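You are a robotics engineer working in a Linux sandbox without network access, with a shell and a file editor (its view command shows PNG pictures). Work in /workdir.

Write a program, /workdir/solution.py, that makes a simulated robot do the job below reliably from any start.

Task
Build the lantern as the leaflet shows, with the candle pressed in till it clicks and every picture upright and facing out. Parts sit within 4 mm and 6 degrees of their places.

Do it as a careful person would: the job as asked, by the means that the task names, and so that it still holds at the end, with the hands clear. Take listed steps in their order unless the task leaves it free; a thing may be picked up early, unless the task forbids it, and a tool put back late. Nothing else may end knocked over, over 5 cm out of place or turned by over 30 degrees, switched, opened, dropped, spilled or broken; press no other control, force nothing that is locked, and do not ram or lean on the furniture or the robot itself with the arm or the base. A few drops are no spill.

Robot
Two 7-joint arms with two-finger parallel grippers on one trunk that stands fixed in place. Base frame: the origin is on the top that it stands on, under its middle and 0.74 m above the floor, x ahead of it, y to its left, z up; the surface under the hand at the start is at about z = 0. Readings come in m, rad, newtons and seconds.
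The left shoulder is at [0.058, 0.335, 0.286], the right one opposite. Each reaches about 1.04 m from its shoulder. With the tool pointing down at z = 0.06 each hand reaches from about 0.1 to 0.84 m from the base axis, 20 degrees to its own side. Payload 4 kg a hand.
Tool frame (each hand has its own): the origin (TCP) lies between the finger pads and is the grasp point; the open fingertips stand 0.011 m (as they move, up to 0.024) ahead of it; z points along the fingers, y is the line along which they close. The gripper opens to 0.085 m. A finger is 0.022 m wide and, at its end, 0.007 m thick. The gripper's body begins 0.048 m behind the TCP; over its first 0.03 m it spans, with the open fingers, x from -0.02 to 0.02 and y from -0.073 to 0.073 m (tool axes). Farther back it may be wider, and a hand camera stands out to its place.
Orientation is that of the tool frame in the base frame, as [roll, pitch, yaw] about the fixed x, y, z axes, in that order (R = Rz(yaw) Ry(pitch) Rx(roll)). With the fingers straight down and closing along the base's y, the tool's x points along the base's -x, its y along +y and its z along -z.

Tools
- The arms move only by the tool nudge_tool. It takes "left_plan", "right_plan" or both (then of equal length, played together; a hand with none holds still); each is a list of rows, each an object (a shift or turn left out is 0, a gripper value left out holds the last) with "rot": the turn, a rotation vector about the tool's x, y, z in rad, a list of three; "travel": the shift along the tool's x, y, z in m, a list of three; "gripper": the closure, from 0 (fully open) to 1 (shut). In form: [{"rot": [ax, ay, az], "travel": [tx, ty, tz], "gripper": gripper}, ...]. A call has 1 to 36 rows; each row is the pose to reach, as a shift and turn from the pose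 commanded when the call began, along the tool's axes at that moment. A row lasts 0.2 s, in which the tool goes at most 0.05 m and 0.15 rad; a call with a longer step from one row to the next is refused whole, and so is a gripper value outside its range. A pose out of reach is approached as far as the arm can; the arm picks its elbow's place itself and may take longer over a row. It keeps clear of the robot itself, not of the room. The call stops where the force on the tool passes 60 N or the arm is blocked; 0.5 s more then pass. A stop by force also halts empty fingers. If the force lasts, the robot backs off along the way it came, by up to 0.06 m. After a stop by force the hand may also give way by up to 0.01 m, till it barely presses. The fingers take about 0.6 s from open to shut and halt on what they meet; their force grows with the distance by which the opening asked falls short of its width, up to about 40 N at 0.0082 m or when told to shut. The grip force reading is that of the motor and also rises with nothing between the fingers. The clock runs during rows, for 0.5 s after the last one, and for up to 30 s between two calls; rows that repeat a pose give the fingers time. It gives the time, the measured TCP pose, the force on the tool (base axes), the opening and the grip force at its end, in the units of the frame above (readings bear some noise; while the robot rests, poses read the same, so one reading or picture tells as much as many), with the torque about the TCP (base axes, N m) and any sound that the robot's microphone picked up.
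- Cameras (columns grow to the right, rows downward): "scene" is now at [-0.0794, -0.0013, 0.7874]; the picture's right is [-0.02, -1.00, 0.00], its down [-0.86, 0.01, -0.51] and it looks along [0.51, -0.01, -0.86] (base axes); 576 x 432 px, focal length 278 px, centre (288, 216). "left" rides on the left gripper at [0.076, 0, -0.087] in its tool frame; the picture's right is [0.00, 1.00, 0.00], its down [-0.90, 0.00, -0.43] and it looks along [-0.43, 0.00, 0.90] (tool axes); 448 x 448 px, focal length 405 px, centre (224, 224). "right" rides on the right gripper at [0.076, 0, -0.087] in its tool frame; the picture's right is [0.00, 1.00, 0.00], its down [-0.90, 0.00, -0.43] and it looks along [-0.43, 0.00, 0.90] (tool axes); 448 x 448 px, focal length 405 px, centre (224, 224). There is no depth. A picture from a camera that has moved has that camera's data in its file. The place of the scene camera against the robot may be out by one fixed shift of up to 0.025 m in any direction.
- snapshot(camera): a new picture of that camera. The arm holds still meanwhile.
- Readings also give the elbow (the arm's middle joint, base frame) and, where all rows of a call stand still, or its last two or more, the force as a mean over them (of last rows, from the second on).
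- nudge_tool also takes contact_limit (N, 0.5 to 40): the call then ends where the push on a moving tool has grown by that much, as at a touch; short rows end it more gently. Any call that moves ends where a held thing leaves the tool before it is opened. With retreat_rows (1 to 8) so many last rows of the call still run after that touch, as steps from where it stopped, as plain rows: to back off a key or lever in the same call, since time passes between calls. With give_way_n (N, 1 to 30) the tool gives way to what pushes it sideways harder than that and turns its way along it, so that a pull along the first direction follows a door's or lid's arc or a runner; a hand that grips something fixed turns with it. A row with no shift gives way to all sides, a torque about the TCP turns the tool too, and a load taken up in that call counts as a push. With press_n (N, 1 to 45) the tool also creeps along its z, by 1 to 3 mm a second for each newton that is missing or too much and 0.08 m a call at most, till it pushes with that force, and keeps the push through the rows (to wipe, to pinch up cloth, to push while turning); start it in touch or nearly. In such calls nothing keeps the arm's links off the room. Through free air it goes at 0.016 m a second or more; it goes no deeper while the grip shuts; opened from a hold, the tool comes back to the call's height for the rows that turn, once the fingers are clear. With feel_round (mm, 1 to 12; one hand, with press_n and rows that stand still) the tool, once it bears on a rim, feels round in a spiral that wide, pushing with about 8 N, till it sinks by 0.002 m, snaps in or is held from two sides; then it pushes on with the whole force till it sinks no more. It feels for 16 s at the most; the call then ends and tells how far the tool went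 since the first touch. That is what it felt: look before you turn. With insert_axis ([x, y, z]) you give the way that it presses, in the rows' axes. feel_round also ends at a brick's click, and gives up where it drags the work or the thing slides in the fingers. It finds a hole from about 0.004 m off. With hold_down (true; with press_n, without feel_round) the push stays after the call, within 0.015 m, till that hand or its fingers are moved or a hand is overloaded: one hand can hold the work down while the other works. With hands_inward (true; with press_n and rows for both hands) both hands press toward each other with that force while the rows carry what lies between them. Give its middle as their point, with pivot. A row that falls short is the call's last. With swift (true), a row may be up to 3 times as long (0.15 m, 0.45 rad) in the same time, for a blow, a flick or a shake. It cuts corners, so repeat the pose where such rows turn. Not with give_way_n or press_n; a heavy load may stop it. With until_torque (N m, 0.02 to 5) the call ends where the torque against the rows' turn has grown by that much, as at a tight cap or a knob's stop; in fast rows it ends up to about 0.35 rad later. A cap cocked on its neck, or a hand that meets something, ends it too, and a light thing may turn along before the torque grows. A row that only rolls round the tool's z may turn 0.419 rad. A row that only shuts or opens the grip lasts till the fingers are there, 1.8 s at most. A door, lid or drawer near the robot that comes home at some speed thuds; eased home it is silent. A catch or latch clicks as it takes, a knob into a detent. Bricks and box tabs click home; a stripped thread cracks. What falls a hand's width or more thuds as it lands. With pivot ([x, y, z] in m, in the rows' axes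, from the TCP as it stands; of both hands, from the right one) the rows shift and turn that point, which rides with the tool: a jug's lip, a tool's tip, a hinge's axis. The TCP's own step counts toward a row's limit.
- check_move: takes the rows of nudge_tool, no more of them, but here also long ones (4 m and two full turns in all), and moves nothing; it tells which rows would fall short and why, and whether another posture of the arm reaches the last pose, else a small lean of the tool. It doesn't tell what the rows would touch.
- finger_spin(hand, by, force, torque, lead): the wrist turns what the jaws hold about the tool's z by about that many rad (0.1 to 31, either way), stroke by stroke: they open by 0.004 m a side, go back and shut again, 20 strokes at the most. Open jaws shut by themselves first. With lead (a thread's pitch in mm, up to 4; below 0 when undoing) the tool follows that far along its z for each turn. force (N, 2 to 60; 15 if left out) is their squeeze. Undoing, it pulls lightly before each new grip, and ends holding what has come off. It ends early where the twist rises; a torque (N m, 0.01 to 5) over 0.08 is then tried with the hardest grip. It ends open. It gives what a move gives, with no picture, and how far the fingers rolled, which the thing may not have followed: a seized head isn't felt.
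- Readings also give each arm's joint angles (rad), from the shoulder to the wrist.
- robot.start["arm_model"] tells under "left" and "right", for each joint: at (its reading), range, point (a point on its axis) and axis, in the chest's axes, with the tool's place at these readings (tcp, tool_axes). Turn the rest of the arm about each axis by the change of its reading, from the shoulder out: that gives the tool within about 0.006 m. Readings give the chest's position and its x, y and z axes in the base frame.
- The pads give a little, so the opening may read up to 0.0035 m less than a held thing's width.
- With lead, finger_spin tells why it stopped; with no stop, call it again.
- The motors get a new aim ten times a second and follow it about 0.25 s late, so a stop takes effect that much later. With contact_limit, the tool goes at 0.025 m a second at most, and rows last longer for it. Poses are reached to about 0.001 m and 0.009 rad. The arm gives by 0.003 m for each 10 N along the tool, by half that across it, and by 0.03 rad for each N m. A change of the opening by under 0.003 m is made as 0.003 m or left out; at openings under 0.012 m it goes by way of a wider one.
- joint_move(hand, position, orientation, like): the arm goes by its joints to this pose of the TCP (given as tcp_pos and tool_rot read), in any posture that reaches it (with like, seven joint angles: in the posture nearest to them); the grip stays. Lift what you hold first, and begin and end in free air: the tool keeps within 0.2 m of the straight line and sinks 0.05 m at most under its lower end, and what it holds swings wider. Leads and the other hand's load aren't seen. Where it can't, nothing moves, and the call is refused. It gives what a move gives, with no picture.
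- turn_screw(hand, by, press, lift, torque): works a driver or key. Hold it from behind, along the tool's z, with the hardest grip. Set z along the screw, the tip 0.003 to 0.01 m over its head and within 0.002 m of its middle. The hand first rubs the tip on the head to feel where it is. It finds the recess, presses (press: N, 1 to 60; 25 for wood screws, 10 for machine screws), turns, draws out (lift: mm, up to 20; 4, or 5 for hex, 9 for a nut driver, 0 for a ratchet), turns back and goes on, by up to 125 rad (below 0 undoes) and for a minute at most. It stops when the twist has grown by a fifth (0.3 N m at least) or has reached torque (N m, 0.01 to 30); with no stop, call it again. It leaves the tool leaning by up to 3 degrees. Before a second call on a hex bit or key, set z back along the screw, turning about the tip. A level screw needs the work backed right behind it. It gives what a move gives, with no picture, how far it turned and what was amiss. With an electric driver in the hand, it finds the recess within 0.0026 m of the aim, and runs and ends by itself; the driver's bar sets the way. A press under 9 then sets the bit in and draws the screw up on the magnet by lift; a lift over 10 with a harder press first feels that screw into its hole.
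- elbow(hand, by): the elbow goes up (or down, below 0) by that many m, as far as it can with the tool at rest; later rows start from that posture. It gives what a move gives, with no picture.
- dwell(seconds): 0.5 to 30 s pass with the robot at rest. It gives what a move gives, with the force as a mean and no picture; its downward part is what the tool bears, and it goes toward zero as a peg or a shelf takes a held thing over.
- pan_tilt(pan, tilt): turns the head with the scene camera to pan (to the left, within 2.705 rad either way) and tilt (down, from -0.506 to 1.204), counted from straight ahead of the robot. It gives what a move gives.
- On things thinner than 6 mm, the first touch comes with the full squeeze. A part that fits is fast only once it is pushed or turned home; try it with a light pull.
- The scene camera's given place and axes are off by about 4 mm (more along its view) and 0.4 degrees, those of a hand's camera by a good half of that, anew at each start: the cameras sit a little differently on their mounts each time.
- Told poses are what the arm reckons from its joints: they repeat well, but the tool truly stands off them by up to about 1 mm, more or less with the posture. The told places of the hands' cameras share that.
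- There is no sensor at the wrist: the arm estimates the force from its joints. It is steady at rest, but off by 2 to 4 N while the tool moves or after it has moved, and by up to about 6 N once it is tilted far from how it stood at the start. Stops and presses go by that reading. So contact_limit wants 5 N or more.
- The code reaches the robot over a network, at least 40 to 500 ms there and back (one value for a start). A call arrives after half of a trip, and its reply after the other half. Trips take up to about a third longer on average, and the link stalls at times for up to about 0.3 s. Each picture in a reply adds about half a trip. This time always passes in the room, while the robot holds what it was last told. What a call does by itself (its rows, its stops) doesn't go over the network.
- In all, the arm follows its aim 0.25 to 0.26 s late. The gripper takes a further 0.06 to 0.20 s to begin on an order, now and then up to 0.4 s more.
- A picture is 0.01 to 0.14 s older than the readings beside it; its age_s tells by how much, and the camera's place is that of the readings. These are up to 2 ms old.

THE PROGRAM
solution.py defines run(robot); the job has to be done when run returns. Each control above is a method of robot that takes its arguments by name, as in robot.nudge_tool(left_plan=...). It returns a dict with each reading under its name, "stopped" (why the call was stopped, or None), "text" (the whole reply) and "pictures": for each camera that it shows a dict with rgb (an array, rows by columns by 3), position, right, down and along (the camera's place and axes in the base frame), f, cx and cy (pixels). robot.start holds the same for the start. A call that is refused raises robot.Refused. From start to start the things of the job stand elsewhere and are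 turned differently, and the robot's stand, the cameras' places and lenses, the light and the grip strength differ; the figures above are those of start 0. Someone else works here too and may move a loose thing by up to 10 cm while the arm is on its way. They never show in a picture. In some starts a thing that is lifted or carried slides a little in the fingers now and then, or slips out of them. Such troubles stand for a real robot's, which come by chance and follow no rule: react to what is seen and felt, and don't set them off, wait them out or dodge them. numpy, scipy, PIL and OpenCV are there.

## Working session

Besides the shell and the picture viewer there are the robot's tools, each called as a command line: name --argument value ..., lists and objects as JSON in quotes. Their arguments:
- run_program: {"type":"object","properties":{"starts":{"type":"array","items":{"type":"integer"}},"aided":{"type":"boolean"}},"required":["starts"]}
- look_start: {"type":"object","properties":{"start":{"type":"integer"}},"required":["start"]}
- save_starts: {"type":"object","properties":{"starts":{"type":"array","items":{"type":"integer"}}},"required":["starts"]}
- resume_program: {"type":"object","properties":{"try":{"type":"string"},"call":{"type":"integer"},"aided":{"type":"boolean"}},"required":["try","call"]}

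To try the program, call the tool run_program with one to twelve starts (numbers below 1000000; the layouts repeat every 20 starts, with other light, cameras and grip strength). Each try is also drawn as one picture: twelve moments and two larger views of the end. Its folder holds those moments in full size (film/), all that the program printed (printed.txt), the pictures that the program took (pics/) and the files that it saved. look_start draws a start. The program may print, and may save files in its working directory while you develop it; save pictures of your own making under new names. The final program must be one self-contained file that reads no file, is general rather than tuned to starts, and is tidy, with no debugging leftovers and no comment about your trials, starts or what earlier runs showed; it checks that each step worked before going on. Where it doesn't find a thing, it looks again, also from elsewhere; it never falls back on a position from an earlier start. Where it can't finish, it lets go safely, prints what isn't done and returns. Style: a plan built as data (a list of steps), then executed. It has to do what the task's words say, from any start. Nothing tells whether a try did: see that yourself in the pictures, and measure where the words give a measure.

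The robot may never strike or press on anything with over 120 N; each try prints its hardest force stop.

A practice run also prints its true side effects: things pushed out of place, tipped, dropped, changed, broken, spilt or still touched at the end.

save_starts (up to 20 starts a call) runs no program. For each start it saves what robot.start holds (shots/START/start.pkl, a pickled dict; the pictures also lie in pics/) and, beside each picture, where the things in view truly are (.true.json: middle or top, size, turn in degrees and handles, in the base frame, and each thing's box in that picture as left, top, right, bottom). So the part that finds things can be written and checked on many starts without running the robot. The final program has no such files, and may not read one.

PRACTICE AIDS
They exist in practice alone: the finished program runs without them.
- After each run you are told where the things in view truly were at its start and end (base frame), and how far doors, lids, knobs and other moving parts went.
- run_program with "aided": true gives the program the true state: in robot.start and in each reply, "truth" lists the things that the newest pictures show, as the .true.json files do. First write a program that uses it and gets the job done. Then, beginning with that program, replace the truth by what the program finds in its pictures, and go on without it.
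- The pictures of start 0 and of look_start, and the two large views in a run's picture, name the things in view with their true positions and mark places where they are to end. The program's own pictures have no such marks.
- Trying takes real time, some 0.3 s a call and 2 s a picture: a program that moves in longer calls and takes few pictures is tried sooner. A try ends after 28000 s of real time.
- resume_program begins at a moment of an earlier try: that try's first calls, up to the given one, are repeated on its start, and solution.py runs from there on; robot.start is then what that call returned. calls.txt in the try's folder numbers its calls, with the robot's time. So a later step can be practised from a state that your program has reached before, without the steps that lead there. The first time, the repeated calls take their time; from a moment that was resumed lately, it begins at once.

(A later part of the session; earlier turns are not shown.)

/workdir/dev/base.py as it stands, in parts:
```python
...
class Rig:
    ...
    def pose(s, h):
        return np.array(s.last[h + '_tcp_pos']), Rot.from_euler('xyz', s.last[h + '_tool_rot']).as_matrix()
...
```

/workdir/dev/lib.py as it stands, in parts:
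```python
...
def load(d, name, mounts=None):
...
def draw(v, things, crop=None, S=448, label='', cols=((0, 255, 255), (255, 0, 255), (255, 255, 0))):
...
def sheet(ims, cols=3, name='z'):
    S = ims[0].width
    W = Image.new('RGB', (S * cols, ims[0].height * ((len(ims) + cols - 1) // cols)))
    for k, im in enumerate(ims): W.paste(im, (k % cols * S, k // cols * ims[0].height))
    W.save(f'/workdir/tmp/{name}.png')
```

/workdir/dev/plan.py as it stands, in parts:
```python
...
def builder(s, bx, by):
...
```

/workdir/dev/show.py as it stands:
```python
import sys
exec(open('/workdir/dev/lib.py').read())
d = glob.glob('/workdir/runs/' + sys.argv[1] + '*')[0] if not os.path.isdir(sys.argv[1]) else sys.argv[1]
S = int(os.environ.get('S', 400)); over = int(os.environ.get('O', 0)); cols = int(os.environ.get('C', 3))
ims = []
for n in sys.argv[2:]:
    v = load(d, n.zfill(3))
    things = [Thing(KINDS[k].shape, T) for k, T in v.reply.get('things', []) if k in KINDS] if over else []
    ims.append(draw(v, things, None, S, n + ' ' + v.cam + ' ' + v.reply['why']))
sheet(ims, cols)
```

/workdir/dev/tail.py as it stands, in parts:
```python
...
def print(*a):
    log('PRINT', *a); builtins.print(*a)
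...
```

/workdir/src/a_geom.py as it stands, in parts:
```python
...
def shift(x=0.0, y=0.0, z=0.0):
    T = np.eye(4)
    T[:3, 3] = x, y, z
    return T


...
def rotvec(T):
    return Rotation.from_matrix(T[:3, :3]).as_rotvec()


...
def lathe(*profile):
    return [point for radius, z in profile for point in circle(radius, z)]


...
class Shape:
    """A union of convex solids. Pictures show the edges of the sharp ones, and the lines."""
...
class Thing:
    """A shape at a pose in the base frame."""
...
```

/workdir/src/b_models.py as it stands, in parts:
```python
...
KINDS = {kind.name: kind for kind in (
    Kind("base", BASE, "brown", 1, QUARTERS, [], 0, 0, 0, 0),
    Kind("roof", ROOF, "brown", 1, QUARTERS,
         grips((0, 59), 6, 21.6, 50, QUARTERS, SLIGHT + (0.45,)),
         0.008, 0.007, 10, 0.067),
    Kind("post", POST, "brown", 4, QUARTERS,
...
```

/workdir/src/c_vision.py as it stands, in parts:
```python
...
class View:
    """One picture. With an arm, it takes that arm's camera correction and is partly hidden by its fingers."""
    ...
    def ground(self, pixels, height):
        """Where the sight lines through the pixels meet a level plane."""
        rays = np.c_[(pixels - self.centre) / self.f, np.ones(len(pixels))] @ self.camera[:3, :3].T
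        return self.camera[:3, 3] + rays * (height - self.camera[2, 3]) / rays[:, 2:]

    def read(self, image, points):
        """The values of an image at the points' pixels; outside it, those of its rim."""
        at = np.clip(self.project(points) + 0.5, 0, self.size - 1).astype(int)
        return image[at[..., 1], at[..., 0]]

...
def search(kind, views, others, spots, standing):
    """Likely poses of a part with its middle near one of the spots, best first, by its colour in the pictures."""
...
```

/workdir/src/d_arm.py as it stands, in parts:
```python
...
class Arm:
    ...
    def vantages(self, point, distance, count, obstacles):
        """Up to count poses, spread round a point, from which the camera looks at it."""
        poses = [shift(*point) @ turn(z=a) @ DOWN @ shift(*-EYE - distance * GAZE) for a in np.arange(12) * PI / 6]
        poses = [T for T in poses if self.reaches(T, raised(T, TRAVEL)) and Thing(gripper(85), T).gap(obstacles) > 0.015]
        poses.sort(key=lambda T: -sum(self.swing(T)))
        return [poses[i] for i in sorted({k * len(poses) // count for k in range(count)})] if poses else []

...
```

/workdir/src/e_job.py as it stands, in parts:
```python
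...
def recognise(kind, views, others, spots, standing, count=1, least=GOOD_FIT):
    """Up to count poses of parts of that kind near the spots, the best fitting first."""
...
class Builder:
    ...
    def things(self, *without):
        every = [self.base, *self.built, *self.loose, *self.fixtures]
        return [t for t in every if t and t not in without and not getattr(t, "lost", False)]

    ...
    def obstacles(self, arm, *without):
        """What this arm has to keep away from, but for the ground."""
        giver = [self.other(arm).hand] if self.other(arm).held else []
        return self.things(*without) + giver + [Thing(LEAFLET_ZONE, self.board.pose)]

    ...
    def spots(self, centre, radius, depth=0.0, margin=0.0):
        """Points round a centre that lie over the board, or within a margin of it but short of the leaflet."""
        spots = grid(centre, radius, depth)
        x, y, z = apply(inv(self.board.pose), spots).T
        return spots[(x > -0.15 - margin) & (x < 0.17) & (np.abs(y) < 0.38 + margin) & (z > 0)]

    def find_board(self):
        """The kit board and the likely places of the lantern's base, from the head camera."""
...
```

```bash
cd /workdir; ls runs/015_start19/pics | tr '\n' ' ' | cut -c1-400; cat > tmp/q.py <<'E'
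exec(open('/workdir/dev/plan.py').read().split("if __name__")[0])
import json
from PIL import Image
d='runs/015_start19/pics/'
for n in sorted(glob.glob(d+'*scene.json')):
    j=json.load(open(n)); print(n, j)
E
python tmp/q.py
```

```text
000_left.json 000_left.png 000_right.json 000_right.png 000_scene.json 000_scene.png 003_scene.json 003_scene.png 012_scene.json 012_scene.png 016_right.json 016_right.png 021_right.json 021_right.png 024_right.json 024_right.png 026_right.json 026_right.png 029_right.json 029_right.png 034_right.json 034_right.png 036_right.json 036_right.png 039_right.json 039_right.png 045_left.json 045_left.pn
runs/015_start19/pics/000_scene.json {'position': [-0.0834, -0.0022, 0.7838], 'right': [-0.0275, -0.9996, 0.0], 'down': [-0.8828, 0.0243, -0.4691], 'along': [0.4689, -0.0129, -0.8832], 'f': 279.4, 'cx': 288.0, 'cy': 216.0, 'age_s': 0.045}
runs/015_start19/pics/003_scene.json {'position': [-0.0804, -0.0001, 0.7864], 'right': [-0.0016, -1.0, 0.0], 'down': [-0.8671, 0.0014, -0.4981], 'along': [0.4981, -0.0008, -0.8671], 'f': 279.4, 'cx': 288.0, 'cy': 216.0, 'age_s': 0.051}
runs/015_start19/pics/012_scene.json {'position': [-0.0804, -0.0001, 0.7864], 'right': [-0.0016, -1.0, 0.0], 'down': [-0.8671, 0.0014, -0.4981], 'along': [0.4981, -0.0008, -0.8671], 'f': 279.4, 'cx': 288.0, 'cy': 216.0, 'age_s': 0.033}
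```

```bash
cd /workdir; cat > tmp/q.py <<'E'
exec(open('/workdir/dev/plan.py').read().split("if __name__")[0])
import json
from PIL import Image
d='runs/015_start19/pics/'
ims=[]
for n in ('003','012'):
    j=json.load(open(d+n+'_scene.json')); j['rgb']=np.array(Image.open(d+n+'_scene.png').convert('RGB'))
    view=View(j)
    b=builder(5,.295,-.04); b.base=None; b.loose=[]; b.fixtures=[]
    b.link.call=lambda c,**k: dict(pictures=dict(scene=j))
    g=b.find_board(); print(b.board.pose[:3,3], rotvec(b.board.pose), np.array(g)[:4], len(g))
    print([len(b.arms[0].vantages(x,0.32,1,b.obstacles(b.arms[0]))) for x in g[:4]])
    m=np.zeros_like(j['rgb']); m[view.colours['green']]=(0,255,0); m[view.colours['brown']]=(160,80,0); m[view.colours['white']]=(255,255,255)
    ims.append(np.vstack([j['rgb'],m]))
Image.fromarray(np.hstack(ims)).save('tmp/z.png')
E
python tmp/q.py
```

```text
[ 0.278 -0.028  0.   ] [ 0.     0.    -0.006] [[ 0.269 -0.026  0.008]
 [ 0.269 -0.026  0.008]
 [ 0.27  -0.027  0.008]
 [ 0.272 -0.027  0.008]] 37
[1, 1, 1, 1]
[ 0.276 -0.027  0.   ] [ 0.     0.    -0.002] [[ 0.269 -0.029  0.008]
 [ 0.269 -0.027  0.008]
 [ 0.347  0.132  0.008]
 [ 0.347  0.131  0.008]] 38
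[1, 1, 1, 1]
```

View /workdir/tmp/z.png

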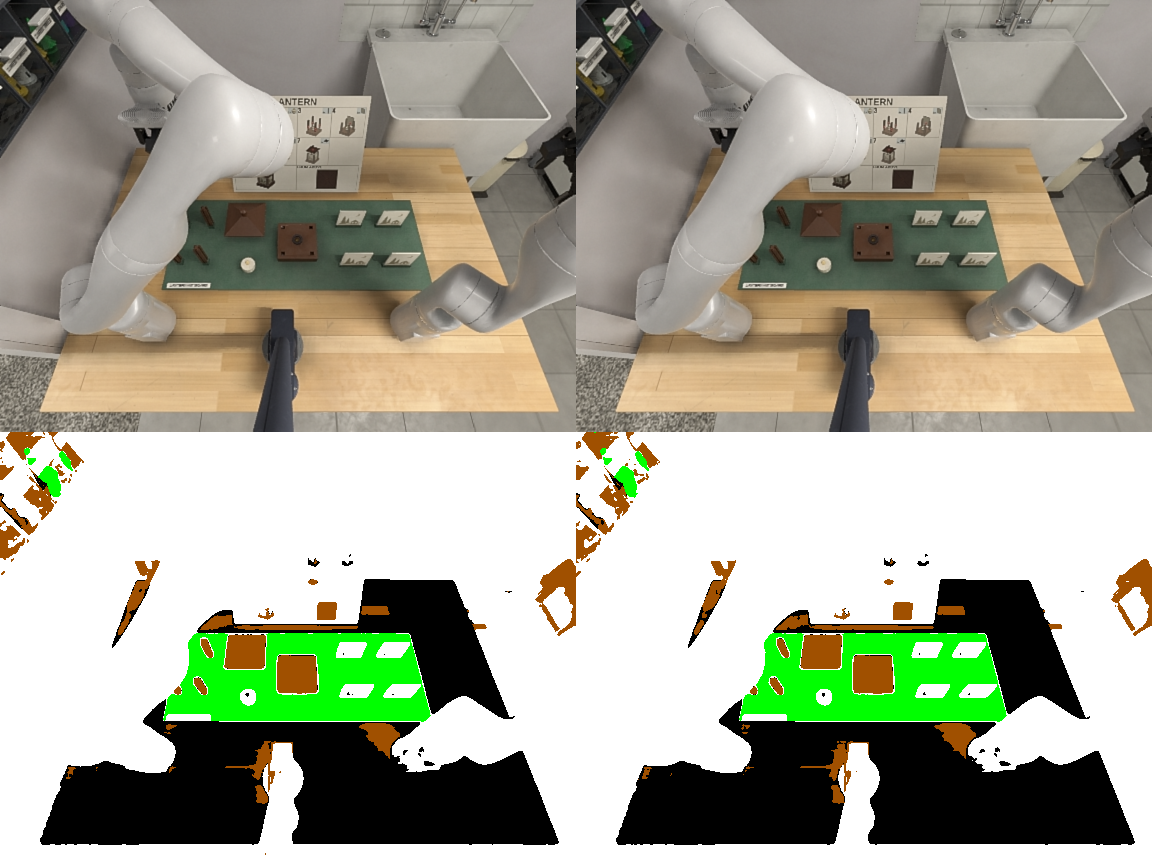

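```bash
cd /workdir; grep "part \|take panel\|found\|board" runs/015_start5/log.txt | cut -c1-210; cat dev/x1.py
```

```text
 165.4 board [294.  -39.3  -1.7] r[ 0.    -0.002 -0.003]
 165.4 part roof [365.2 120.3   8. ] r[ 0.001 -0.001  1.572]  
 165.4 part post [224.7 225.    8. ] r[-0.    -0.001 -3.135]  
 165.4 part post [344.7 300.5   8. ] r[-0.002  0.003 -3.133]  
 165.4 part post [225.  300.1   8. ] r[-0.001 -0.003  1.555]  
 165.4 part post [344.8 225.4   8. ] r[ 0.003 -0.002  3.139]  
 165.4 part panel [ 344.3 -199.4    8. ] r[ 0.044 -0.003  3.14 ]  
 165.4 part panel [ 213.7 -324.3    8. ] r[0.047 0.004 3.137]  
 165.4 part panel [ 344.  -324.9    8. ] r[0.045 0.007 3.138]  
 165.4 part candle [209.7 100.    8. ] r[0. 0. 0.]  
 165.4 part panel [466.8  67.2  95.8] r[-0.011 -3.128 -0.133]  
 379.2 take panel right 046 [0.87, 0.87] head 1.57 lean 0.03 final w 0.0029 25.8 [ 344.5 -199.5    8.1] r[ 0.054 -0.002  3.139] | true-est [-0.1 -0.5 -0.1] tilt 2 yaw -90.0
 545.8 found panel 066 0.77 [ 214.3 -199.5    7.7] r[ 0.052 -0.002  3.137] up [ 0.03 -0.    1.  ] x [-1.    0.    0.03] True | true-est [ 0.3 -0.5  0.3] tilt 2 yaw -90.0 139
 568.6 take panel right 067 [0.86, 0.86] head -1.57 lean 0.12 final w 0.0029 25.4 [ 213.7 -199.7    7.9] r[ 0.057 -0.001  3.137] | true-est [ 0.7 -0.3  0.2] tilt 2 yaw -90.0
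 604.9 take panel right 073 [0.64, 0.64] head 1.56 lean 0.03 final w 0.0032 25.6 [ 344.6 -325.1    8.3] r[0.05  0.006 3.133] | true-est [ 1.  -0.  -0.3] tilt 2 yaw -90.0
 654.1 take panel left 079 [0.65, 0.65] head 1.57 lean 0.03 final w 0.0029 26.5 [ 214.9 -325.4    8.3] r[-0.053 -0.004 -3.141] | true-est [ 0.6  0.3 -0.2] tilt 2 yaw -90.0

import pickle
np.set_printoptions(precision=2, suppress=True, linewidth=200)
def run(robot):
    f = open('log.txt', 'w')
    def show(tag, r):
        T = shift(*r['right_tcp_pos']) @ turn(*Rotation.from_euler('xyz', r['right_tool_rot']).as_rotvec())
        foot = apply(T, np.array([0, 0, 0.078]))
        print(tag, round(r['time_s'], 1), 'tcp', T[:3, 3] * 1000, 'rot', rotvec(T @ inv(turn(z=-PI / 2) @ DOWN)) * 1000, 'foot', foot * 1000, r['right_wrist_force'], np.array(r['right_joint angles']) * 1000, str(r.get('stopped'))[:200], file=f, flush=True)
    show('start', robot.start)
    def snap():
        r = robot.snapshot(camera='right')
        print('    ', [(o['name'][-5:], np.round(np.array(o['centre']) * 1000).tolist(), o['tilt']) for o in r['truth'] if o['centre'][0] > 0.3 and abs(o['centre'][1] + 0.04) < 0.06 and 'board' not in o['name']], file=f, flush=True)
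    snap()
    r = robot.nudge_tool(right_plan=[{'travel': [0, 0, z]} for z in np.linspace(0, 0.0998, 26)[1:]], contact_limit=12); show('plunge', r); snap()
    r = robot.nudge_tool(right_plan=[{'gripper': 0.8}]); show('open', r); snap()
    r = robot.nudge_tool(right_plan=[{'travel': [0, 0, -z]} for z in np.linspace(0, 0.03, 5)[1:]]); show('up', r); snap()
```

```bash
cd /workdir; S=400 C=4 O=1 python dev/show.py 015_start14 064 065 066 067 059 060 061 062
```

```text
(no output)
```

View /workdir/tmp/z.png

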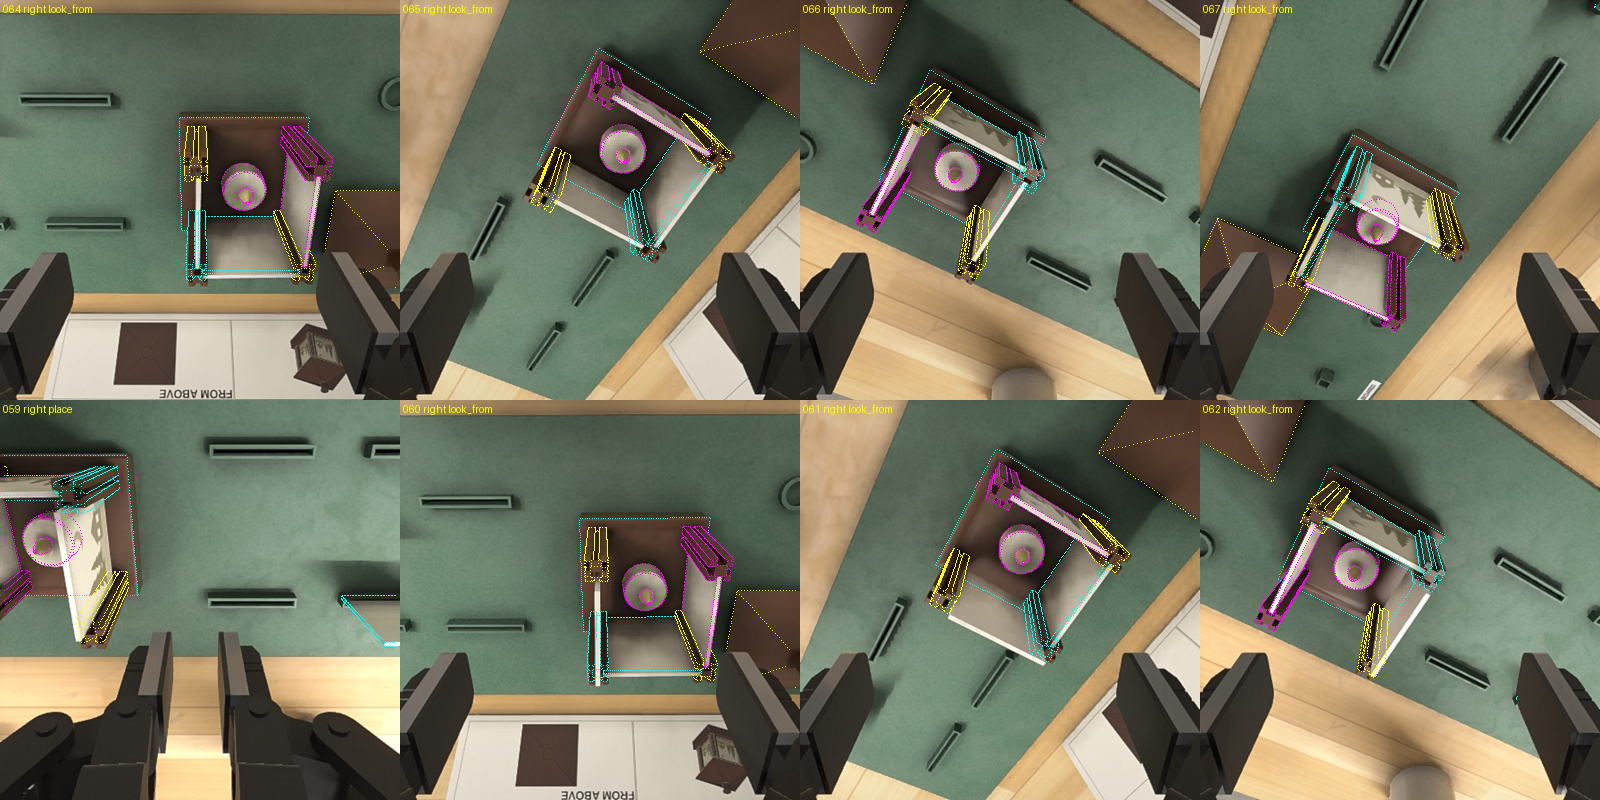

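```bash
cd /workdir; cat > tmp/q.py <<'E'
exec(open('/workdir/dev/lib.py').read())
ims=[]
for d,ns in (('runs/015_start5',(6,7,8,13,14,15)),('runs/015_start11',(6,7,8,13,14,15))):
  row=[];row2=[]
  for n in ns:
    v=load(d,f'{n:03d}')
    m=np.zeros_like(v.raw); m[v.colours['green']]=(0,255,0); m[v.colours['brown']]=(160,80,0); m[v.colours['white']]=(255,255,255)
    row.append(Image.fromarray(v.raw).resize((270,270))); row2.append(Image.fromarray(m).resize((270,270)))
  ims+=row+row2
sheet(ims,6)
E
python tmp/q.py
```

```text
(no output)
```

View /workdir/tmp/z.png

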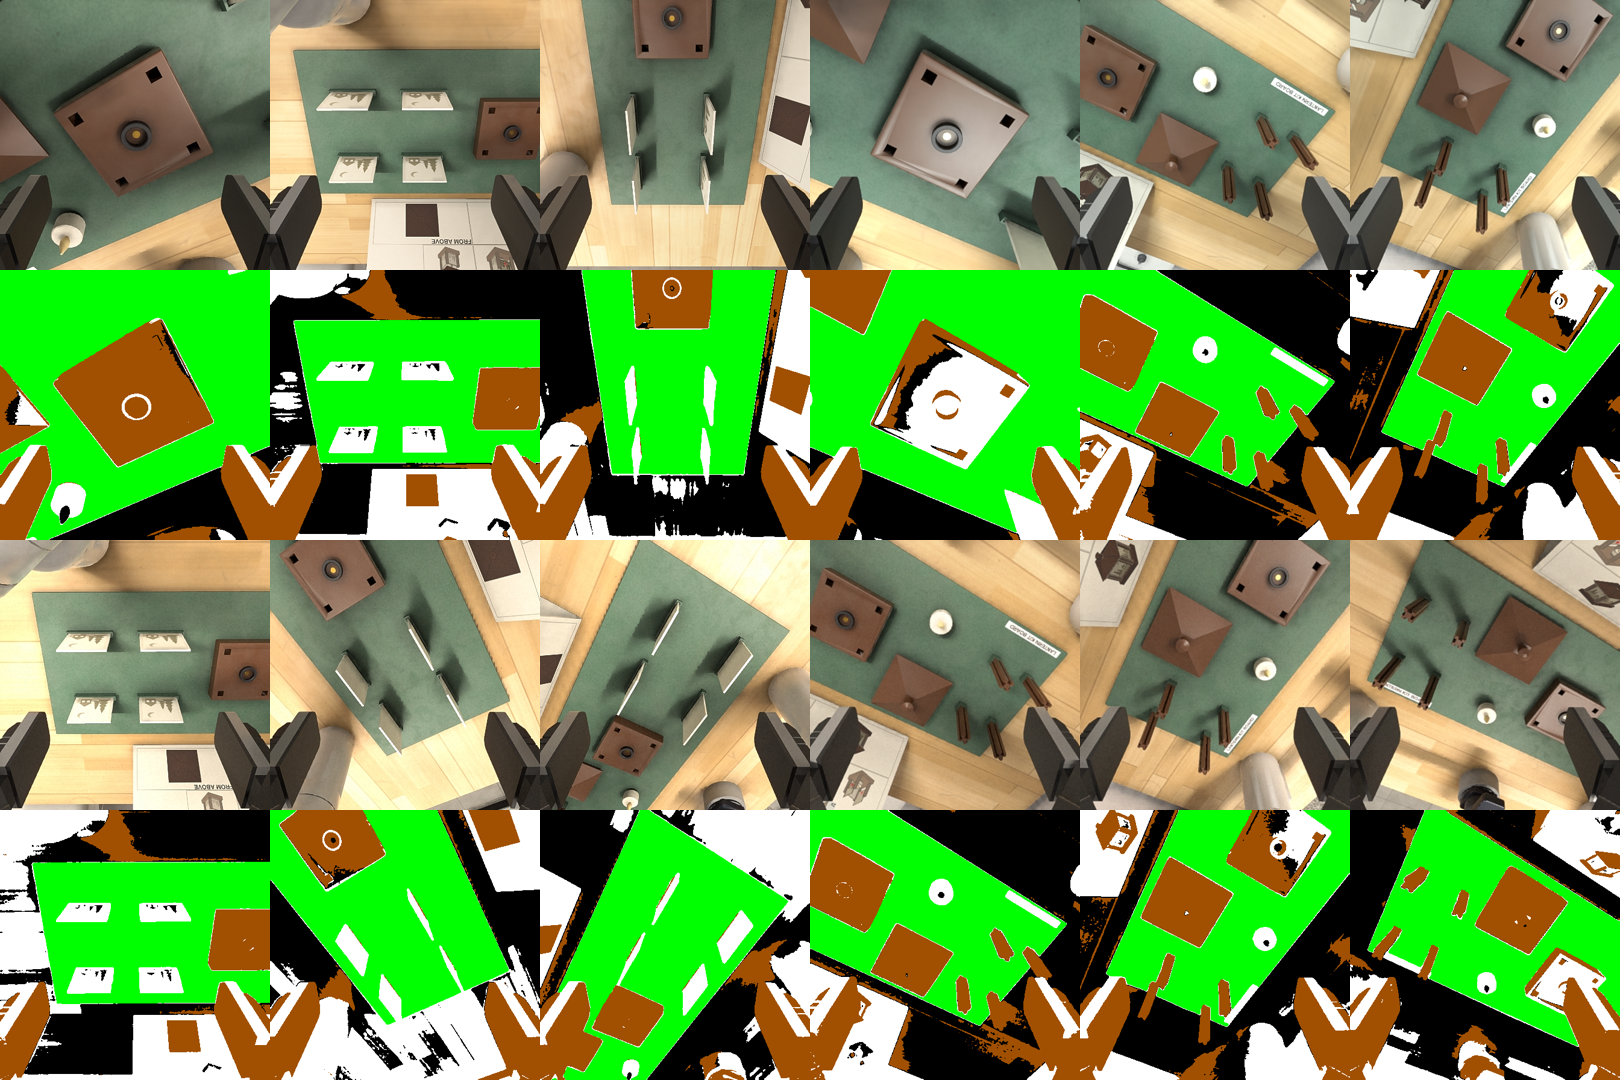

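```bash
cd /workdir; cat > tmp/q.py <<'E'
exec(open('/workdir/dev/plan.py').read().split("if __name__")[0])
src=open('/workdir/dev/lib.py').read().split('\n',2)[2]; exec(src)
for d,ns in (('runs/015_start5',(7,8,9,14,15,16)),('runs/015_start11',(6,7,8,13,14,15))):
  last=load(d,'030'); 
  mounts={}
  for n in range(20,60):
    try: v=load(d,f'{n:03d}'); mounts[v.cam]=v.reply['mount']
    except Exception: pass
  views=[load(d,f'{n:03d}',mounts) for n in ns]; print([v.cam for v in views], mounts.keys())
  b=builder(5,.295,-.04); b.loose=[p for p in b.loose if p.kind.name in('roof','post')]; b.fixtures=[]
  for k in ('panel','candle'):
    t=time.time()
    g=search(KINDS[k],views,b.things(),b.spots(b.board.middle,0.4),True)
    print(k,len(g),round(time.time()-t,1)); 
    print(' '.join(f"({T[0,3]*1000:.0f},{T[1,3]*1000:.0f})" for T in g[:30]))
    print([np.round(T[:3,3]*1000) for T in recognise(KINDS[k],views,b.things(),b.spots(b.board.middle,0.4),True,KINDS[k].count)])
E
python tmp/q.py
```

```text
Traceback (most recent call last):
  File "/workdir/tmp/q.py", line 2, in <module>
    src=open('/workdir/dev/lib.py').read().split('\n',2)[2]; exec(src)
                                                             ~~~~^^^^^
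  File "<string>", line 3, in <module>
NameError: name 'os' is not defined. Did you forget to import 'os'?
```

```bash
cd /workdir; cat > dev/both.py <<'E'
import os, sys
exec(open('/workdir/dev/plan.py').read().split("if __name__")[0])
exec(open('/workdir/dev/lib.py').read().split('\n',2)[2])
def mounts_of(d):
    m={}
    for f in sorted(glob.glob(d+'/v_*.pkl'))[::-1]:
        r=pickle.load(open(f,'rb')); m.setdefault(next(iter(r['pictures'])), r['mount'])
        if len(m)==2: break
    return m
E
sed -i '1,2d' tmp/q.py; sed -i "1i exec(open('/workdir/dev/both.py').read())" tmp/q.py; python tmp/q.py
```

```text
['right', 'right', 'right', 'left', 'left', 'left'] dict_keys(['left', 'right'])
panel 60 12.2
(345,-327) (463,-269) (345,-201) (346,-201) (463,-261) (465,-119) (465,-120) (344,-322) (344,-322) (344,-322) (345,-198) (214,-328) (345,-198) (344,-322) (344,-323) (345,-197) (214,-328) (214,-327) (345,-197) (215,-327) (214,-201) (214,-200) (214,-201) (214,-201) (215,-324) (465,-104) (215,-325) (465,-91) (465,-96) (214,-322)
[array([ 344., -199.,    8.]), array([ 214., -324.,    8.]), array([ 344., -325.,    8.])]
candle 25 8.5
(209,100) (210,98) (476,-252) (476,-252) (210,100) (478,-288) (479,-286) (477,-286) (475,-140) (472,-142) (471,-252) (471,-141) (478,-99) (480,-99) (472,-143) (476,-100) (480,-101) (472,-92) (255,-47) (257,-40) (257,-40) (260,-38) (279,-40) (278,-26) (285,-56)
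[array([210., 100.,   8.])]
['right', 'right', 'right', 'left', 'left', 'left'] dict_keys(['right', 'left'])
panel 58 8.0
(346,-323) (346,-324) (346,-324) (346,-197) (346,-328) (346,-203) (346,-203) (346,-203) (346,-203) (346,-203) (346,-320) (347,-203) (346,-330) (346,-325) (346,-330) (346,-333) (215,-328) (215,-328) (216,-327) (215,-328) (215,-328) (215,-324) (216,-328) (347,-191) (214,-324) (215,-204) (215,-204) (215,-204) (214,-197) (214,-198)
[array([ 345., -200.,    8.]), array([ 345., -326.,    8.]), array([ 215., -325.,    8.])]
candle 18 7.1
(208,100) (209,100) (210,99) (167,-445) (149,-442) (146,-439) (254,-40) (255,-50) (255,-50) (240,-58) (283,-29) (283,-29) (280,-32) (260,-84) (259,-83) (206,-340) (206,-341) (204,-339)
[array([210., 100.,   8.])]
```

```bash
cd /workdir; cat > tmp/q.py <<'E'
exec(open('/workdir/dev/both.py').read())
import json
j=json.load(open('runs/015_start19/pics/003_scene.json')); j['rgb']=np.array(Image.open('runs/015_start19/pics/003_scene.png').convert('RGB'))
v=View(j)
print(v.ground(np.array([[262,345],[304,345],[283,365],[283,325],[392,322],[410,340],[172,322],[150,341],[42,410],[557,410],[135,150],[455,149]],float),0.0))
d='runs/015_start11'
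ims=[]
for n in (15,7,8,41,42,43):
    v=load(d,f'{n:03d}'); ims.append(draw(v,[Thing(Shape([lathe((60,0),(60,400))]),np.eye(4)),Thing(Shape([lathe((80,0),(80,300))]),shift(0.058,0.335)),Thing(Shape([lathe((80,0),(80,300))]),shift(0.058,-0.335))],None,448,str(n)))
sheet(ims,3)
E
python tmp/q.py
```

```text
[[-0.011  0.065  0.   ]
 [-0.012 -0.043  0.   ]
 [-0.057  0.011  0.   ]
 [ 0.037  0.012  0.   ]
 [ 0.044 -0.279  0.   ]
 [-0.    -0.317  0.   ]
 [ 0.045  0.307  0.   ]
 [-0.002  0.355  0.   ]
 [-0.148  0.569  0.   ]
 [-0.15  -0.625  0.   ]
 [ 0.656  0.571  0.   ]
 [ 0.659 -0.631  0.   ]]
```

View /workdir/tmp/z.png

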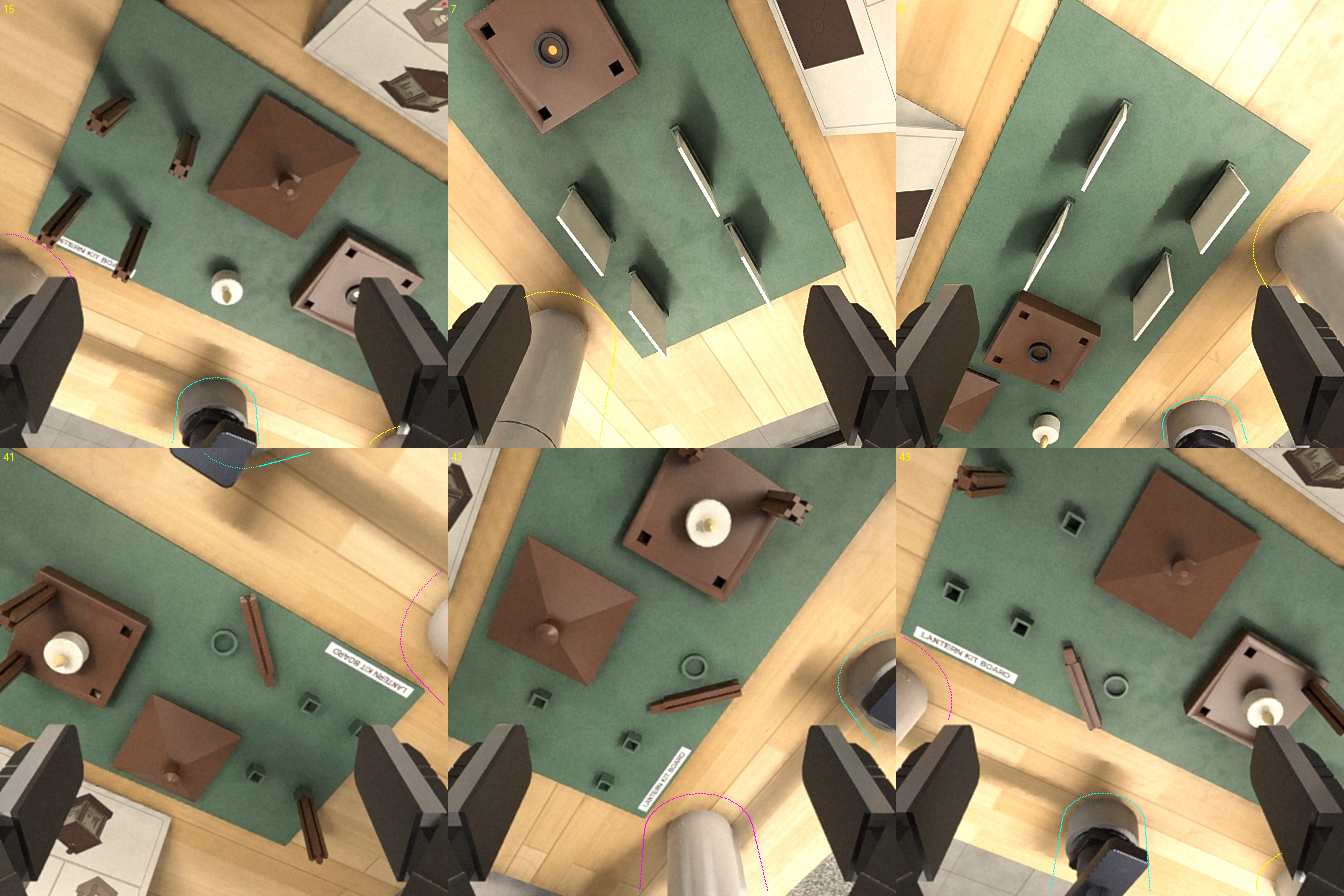

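```bash
cd /workdir; for f in runs/00[89]*/log.txt runs/015*/log.txt; do grep -H -B4 "left the tool" $f | cut -c1-170 | sed 's/runs.//; s/.log.txt//' ; done | head -70; grep -l "left the tool\|slip" runs/00[1-7]*/printed.txt runs/00[1-7]*/log.txt 2>/dev/null
```

```text
008_start0- 248.1    base 035 [0.74] [0.3 0.5] -0.007 | true-est [ 1.  -0.3  0. ] tilt 0 yaw -90.0
008_start0- 248.1 seat post 035 [0.74, 0.85, 0.85, 0.56, 0.55, 0.53, 0.41, 0.39] 0.1 | true-est [0.9 0.  0.5] tilt 0 yaw -180.0
008_start0- 258.7 take post left 036 [0.85] head 3.14 lean 0.12 final w 0.016 39.8 [275.9 299.9   9.1] r[-0.005 -0.004  3.139] | true-est [-0.7  0.2 -0.8] ti
008_start0- 261.4    grasp 037 0.73 foot [ 9.3  0.6 95.1] d [-1.5  0.6  1.4] [ 3.5 -7.7  4.7] | true-est [-0.   0.1  0.5] tilt 0 yaw -90.0
008_start0: 264.3     nudge_tool stopped in row 10 (left hand): the held thing left the tool; the commanded pose is now the measured one []
009_start5-1042.8    base 119 [0.47] [1.6 0.2] 0.0083 | true-est [ 0.3 -0.9  0. ] tilt 0 yaw -90.0
009_start5-1042.8    base 119 [0.47] [ 0. -0.] 0.0085 | true-est [ 0.3 -0.9  0. ] tilt 0 yaw -90.0
009_start5-1055.9 LANTERN FOUND [284.7 -39.1   8. ] r[0.    0.    0.009]
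009_start5-1057.2    grasp 120 0 foot [-0.6  0.  78.1] d [0. 0. 0.] [ 0. -0.  0.] | true-est [-0.   0.4 -6.2] tilt 0 yaw 90.0
009_start5:1060.7     nudge_tool stopped in row 11 (right hand): the held thing left the tool; the commanded pose is now the measured one ['heard: thud']
015_start11- 290.8    base 038 [0.77] [-0.   0.1] 0.0037 | true-est [ 0.2 -0.6  0. ] tilt 0 yaw -90.0
015_start11- 290.8 seat post 038 [0.82, 0.81, 0.54] -0.1 | true-est [ 0.2 -0.4  0.9] tilt 0 yaw -180.0
015_start11- 307.4 take post left 039 [0.86, 0.86] head 3.14 lean 0.25 final w 0.016 43.2 [224.7 300.5   7.8] r[ 0.002 -0.002 -1.573] | true-est [ 0.5 -0.5  
015_start11- 309.9    grasp 040 0.72 foot [22.  -0.  90.7] d [-0.6 -0.   0. ] [-4.5  0.4  3.4] | true-est [ 0.7 -0.1  0.2] tilt 0 yaw -90.0
015_start11: 313.1     nudge_tool stopped in row 9 (left hand): the held thing left the tool; the commanded pose is now the measured one []
runs/007_start14/log.txt
runs/007_start3/log.txt
runs/007_start6/log.txt
```

```bash
cd /workdir; for s in 14 3 6; do grep -H -B3 -m1 "left the tool\|slip" runs/007_start$s/log.txt | cut -c1-200; done; grep -h "grasp" runs/015_start*/log.txt | awk '{for(i=1;i<=NF;i++) if($i=="d"){s=""; for(j=i+1;j<=i+4;j++) s=s" "$j; gsub(/[\[\]]/," ",s); n=split(s,a," "); if (a[3]>1.8||a[3]<-1.8) print}}' | cut -c1-150
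```

```text
runs/007_start14/log.txt-3post left [ 0.  0. -1.] [0.275 0.175 0.   ]
runs/007_start14/log.txt-    3post_shut rel [ 0. -0. 48.] tilt 0 yaw -90.0 w 0.016 28.8
runs/007_start14/log.txt-    3post_lift rel [ 0.  1. 48.] tilt 0 yaw -90.0 w 0.016 28.8
runs/007_start14/log.txt:138.7 move l [ 0.3775 -0.1325  0.235 ] err [-62.8 188.2  -0.8] [ 4. -2. -3.] F [-0.3, 0.6, 0.2] T [-0.23, -0.02, -0.01] w 0.0 22.6 q [ 0.75  0.24 -0.09  1.83  0.03  1.07 -0.84
runs/007_start3/log.txt-    end {'name': 'grooved post', 'centre': [0.377, -0.098, 0.07], 'size': [0.016, 0.016, 0.108], 'yaw': -90.0, 'tilt': 0, 'foot_top_z': [0.016, 0.124]}
runs/007_start3/log.txt-5panel right [ 0.  0. -1.] [ 0.396 -0.3    0.   ]
runs/007_start3/log.txt-    5panel_shut rel [ 0.  0. 43.] tilt 2 yaw -90.0 w 0.0027 37.7
runs/007_start3/log.txt:182.7 move r [ 0.396 -0.3    0.225] err [   1.8   -0.5 -103.8] [-2. 32.  2.] F [-0.7, -0.5, -0.8] T [0.1, -0.05, -0.12] w 0.0 34.2 q [ 0.06  0.38 -0.03  2.1   0.02  0.7   1.47]
runs/007_start6/log.txt-8panel right [ 0.  0. -1.] [ 0.267 -0.375  0.   ]
runs/007_start6/log.txt-    8panel_shut rel [-0. -0. 43.] tilt 2 yaw -90.0 w 0.0027 27.7
runs/007_start6/log.txt-    8panel_lift rel [-1.  1. 43.] tilt 0 yaw -90.0 w 0.0027 26.9
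runs/007_start6/log.txt:329.1 move r [ 0.2925 -0.09    0.225 ] err [ -4.8 -49.4   0.4] [-5.  7. -4.] F [-0.8, -0.4, -1.3] T [0.16, -0.12, 0.13] w 0.0 26.5 q [ 0.27  0.11 -0.46  2.05  0.06  1.01  0.81]
```

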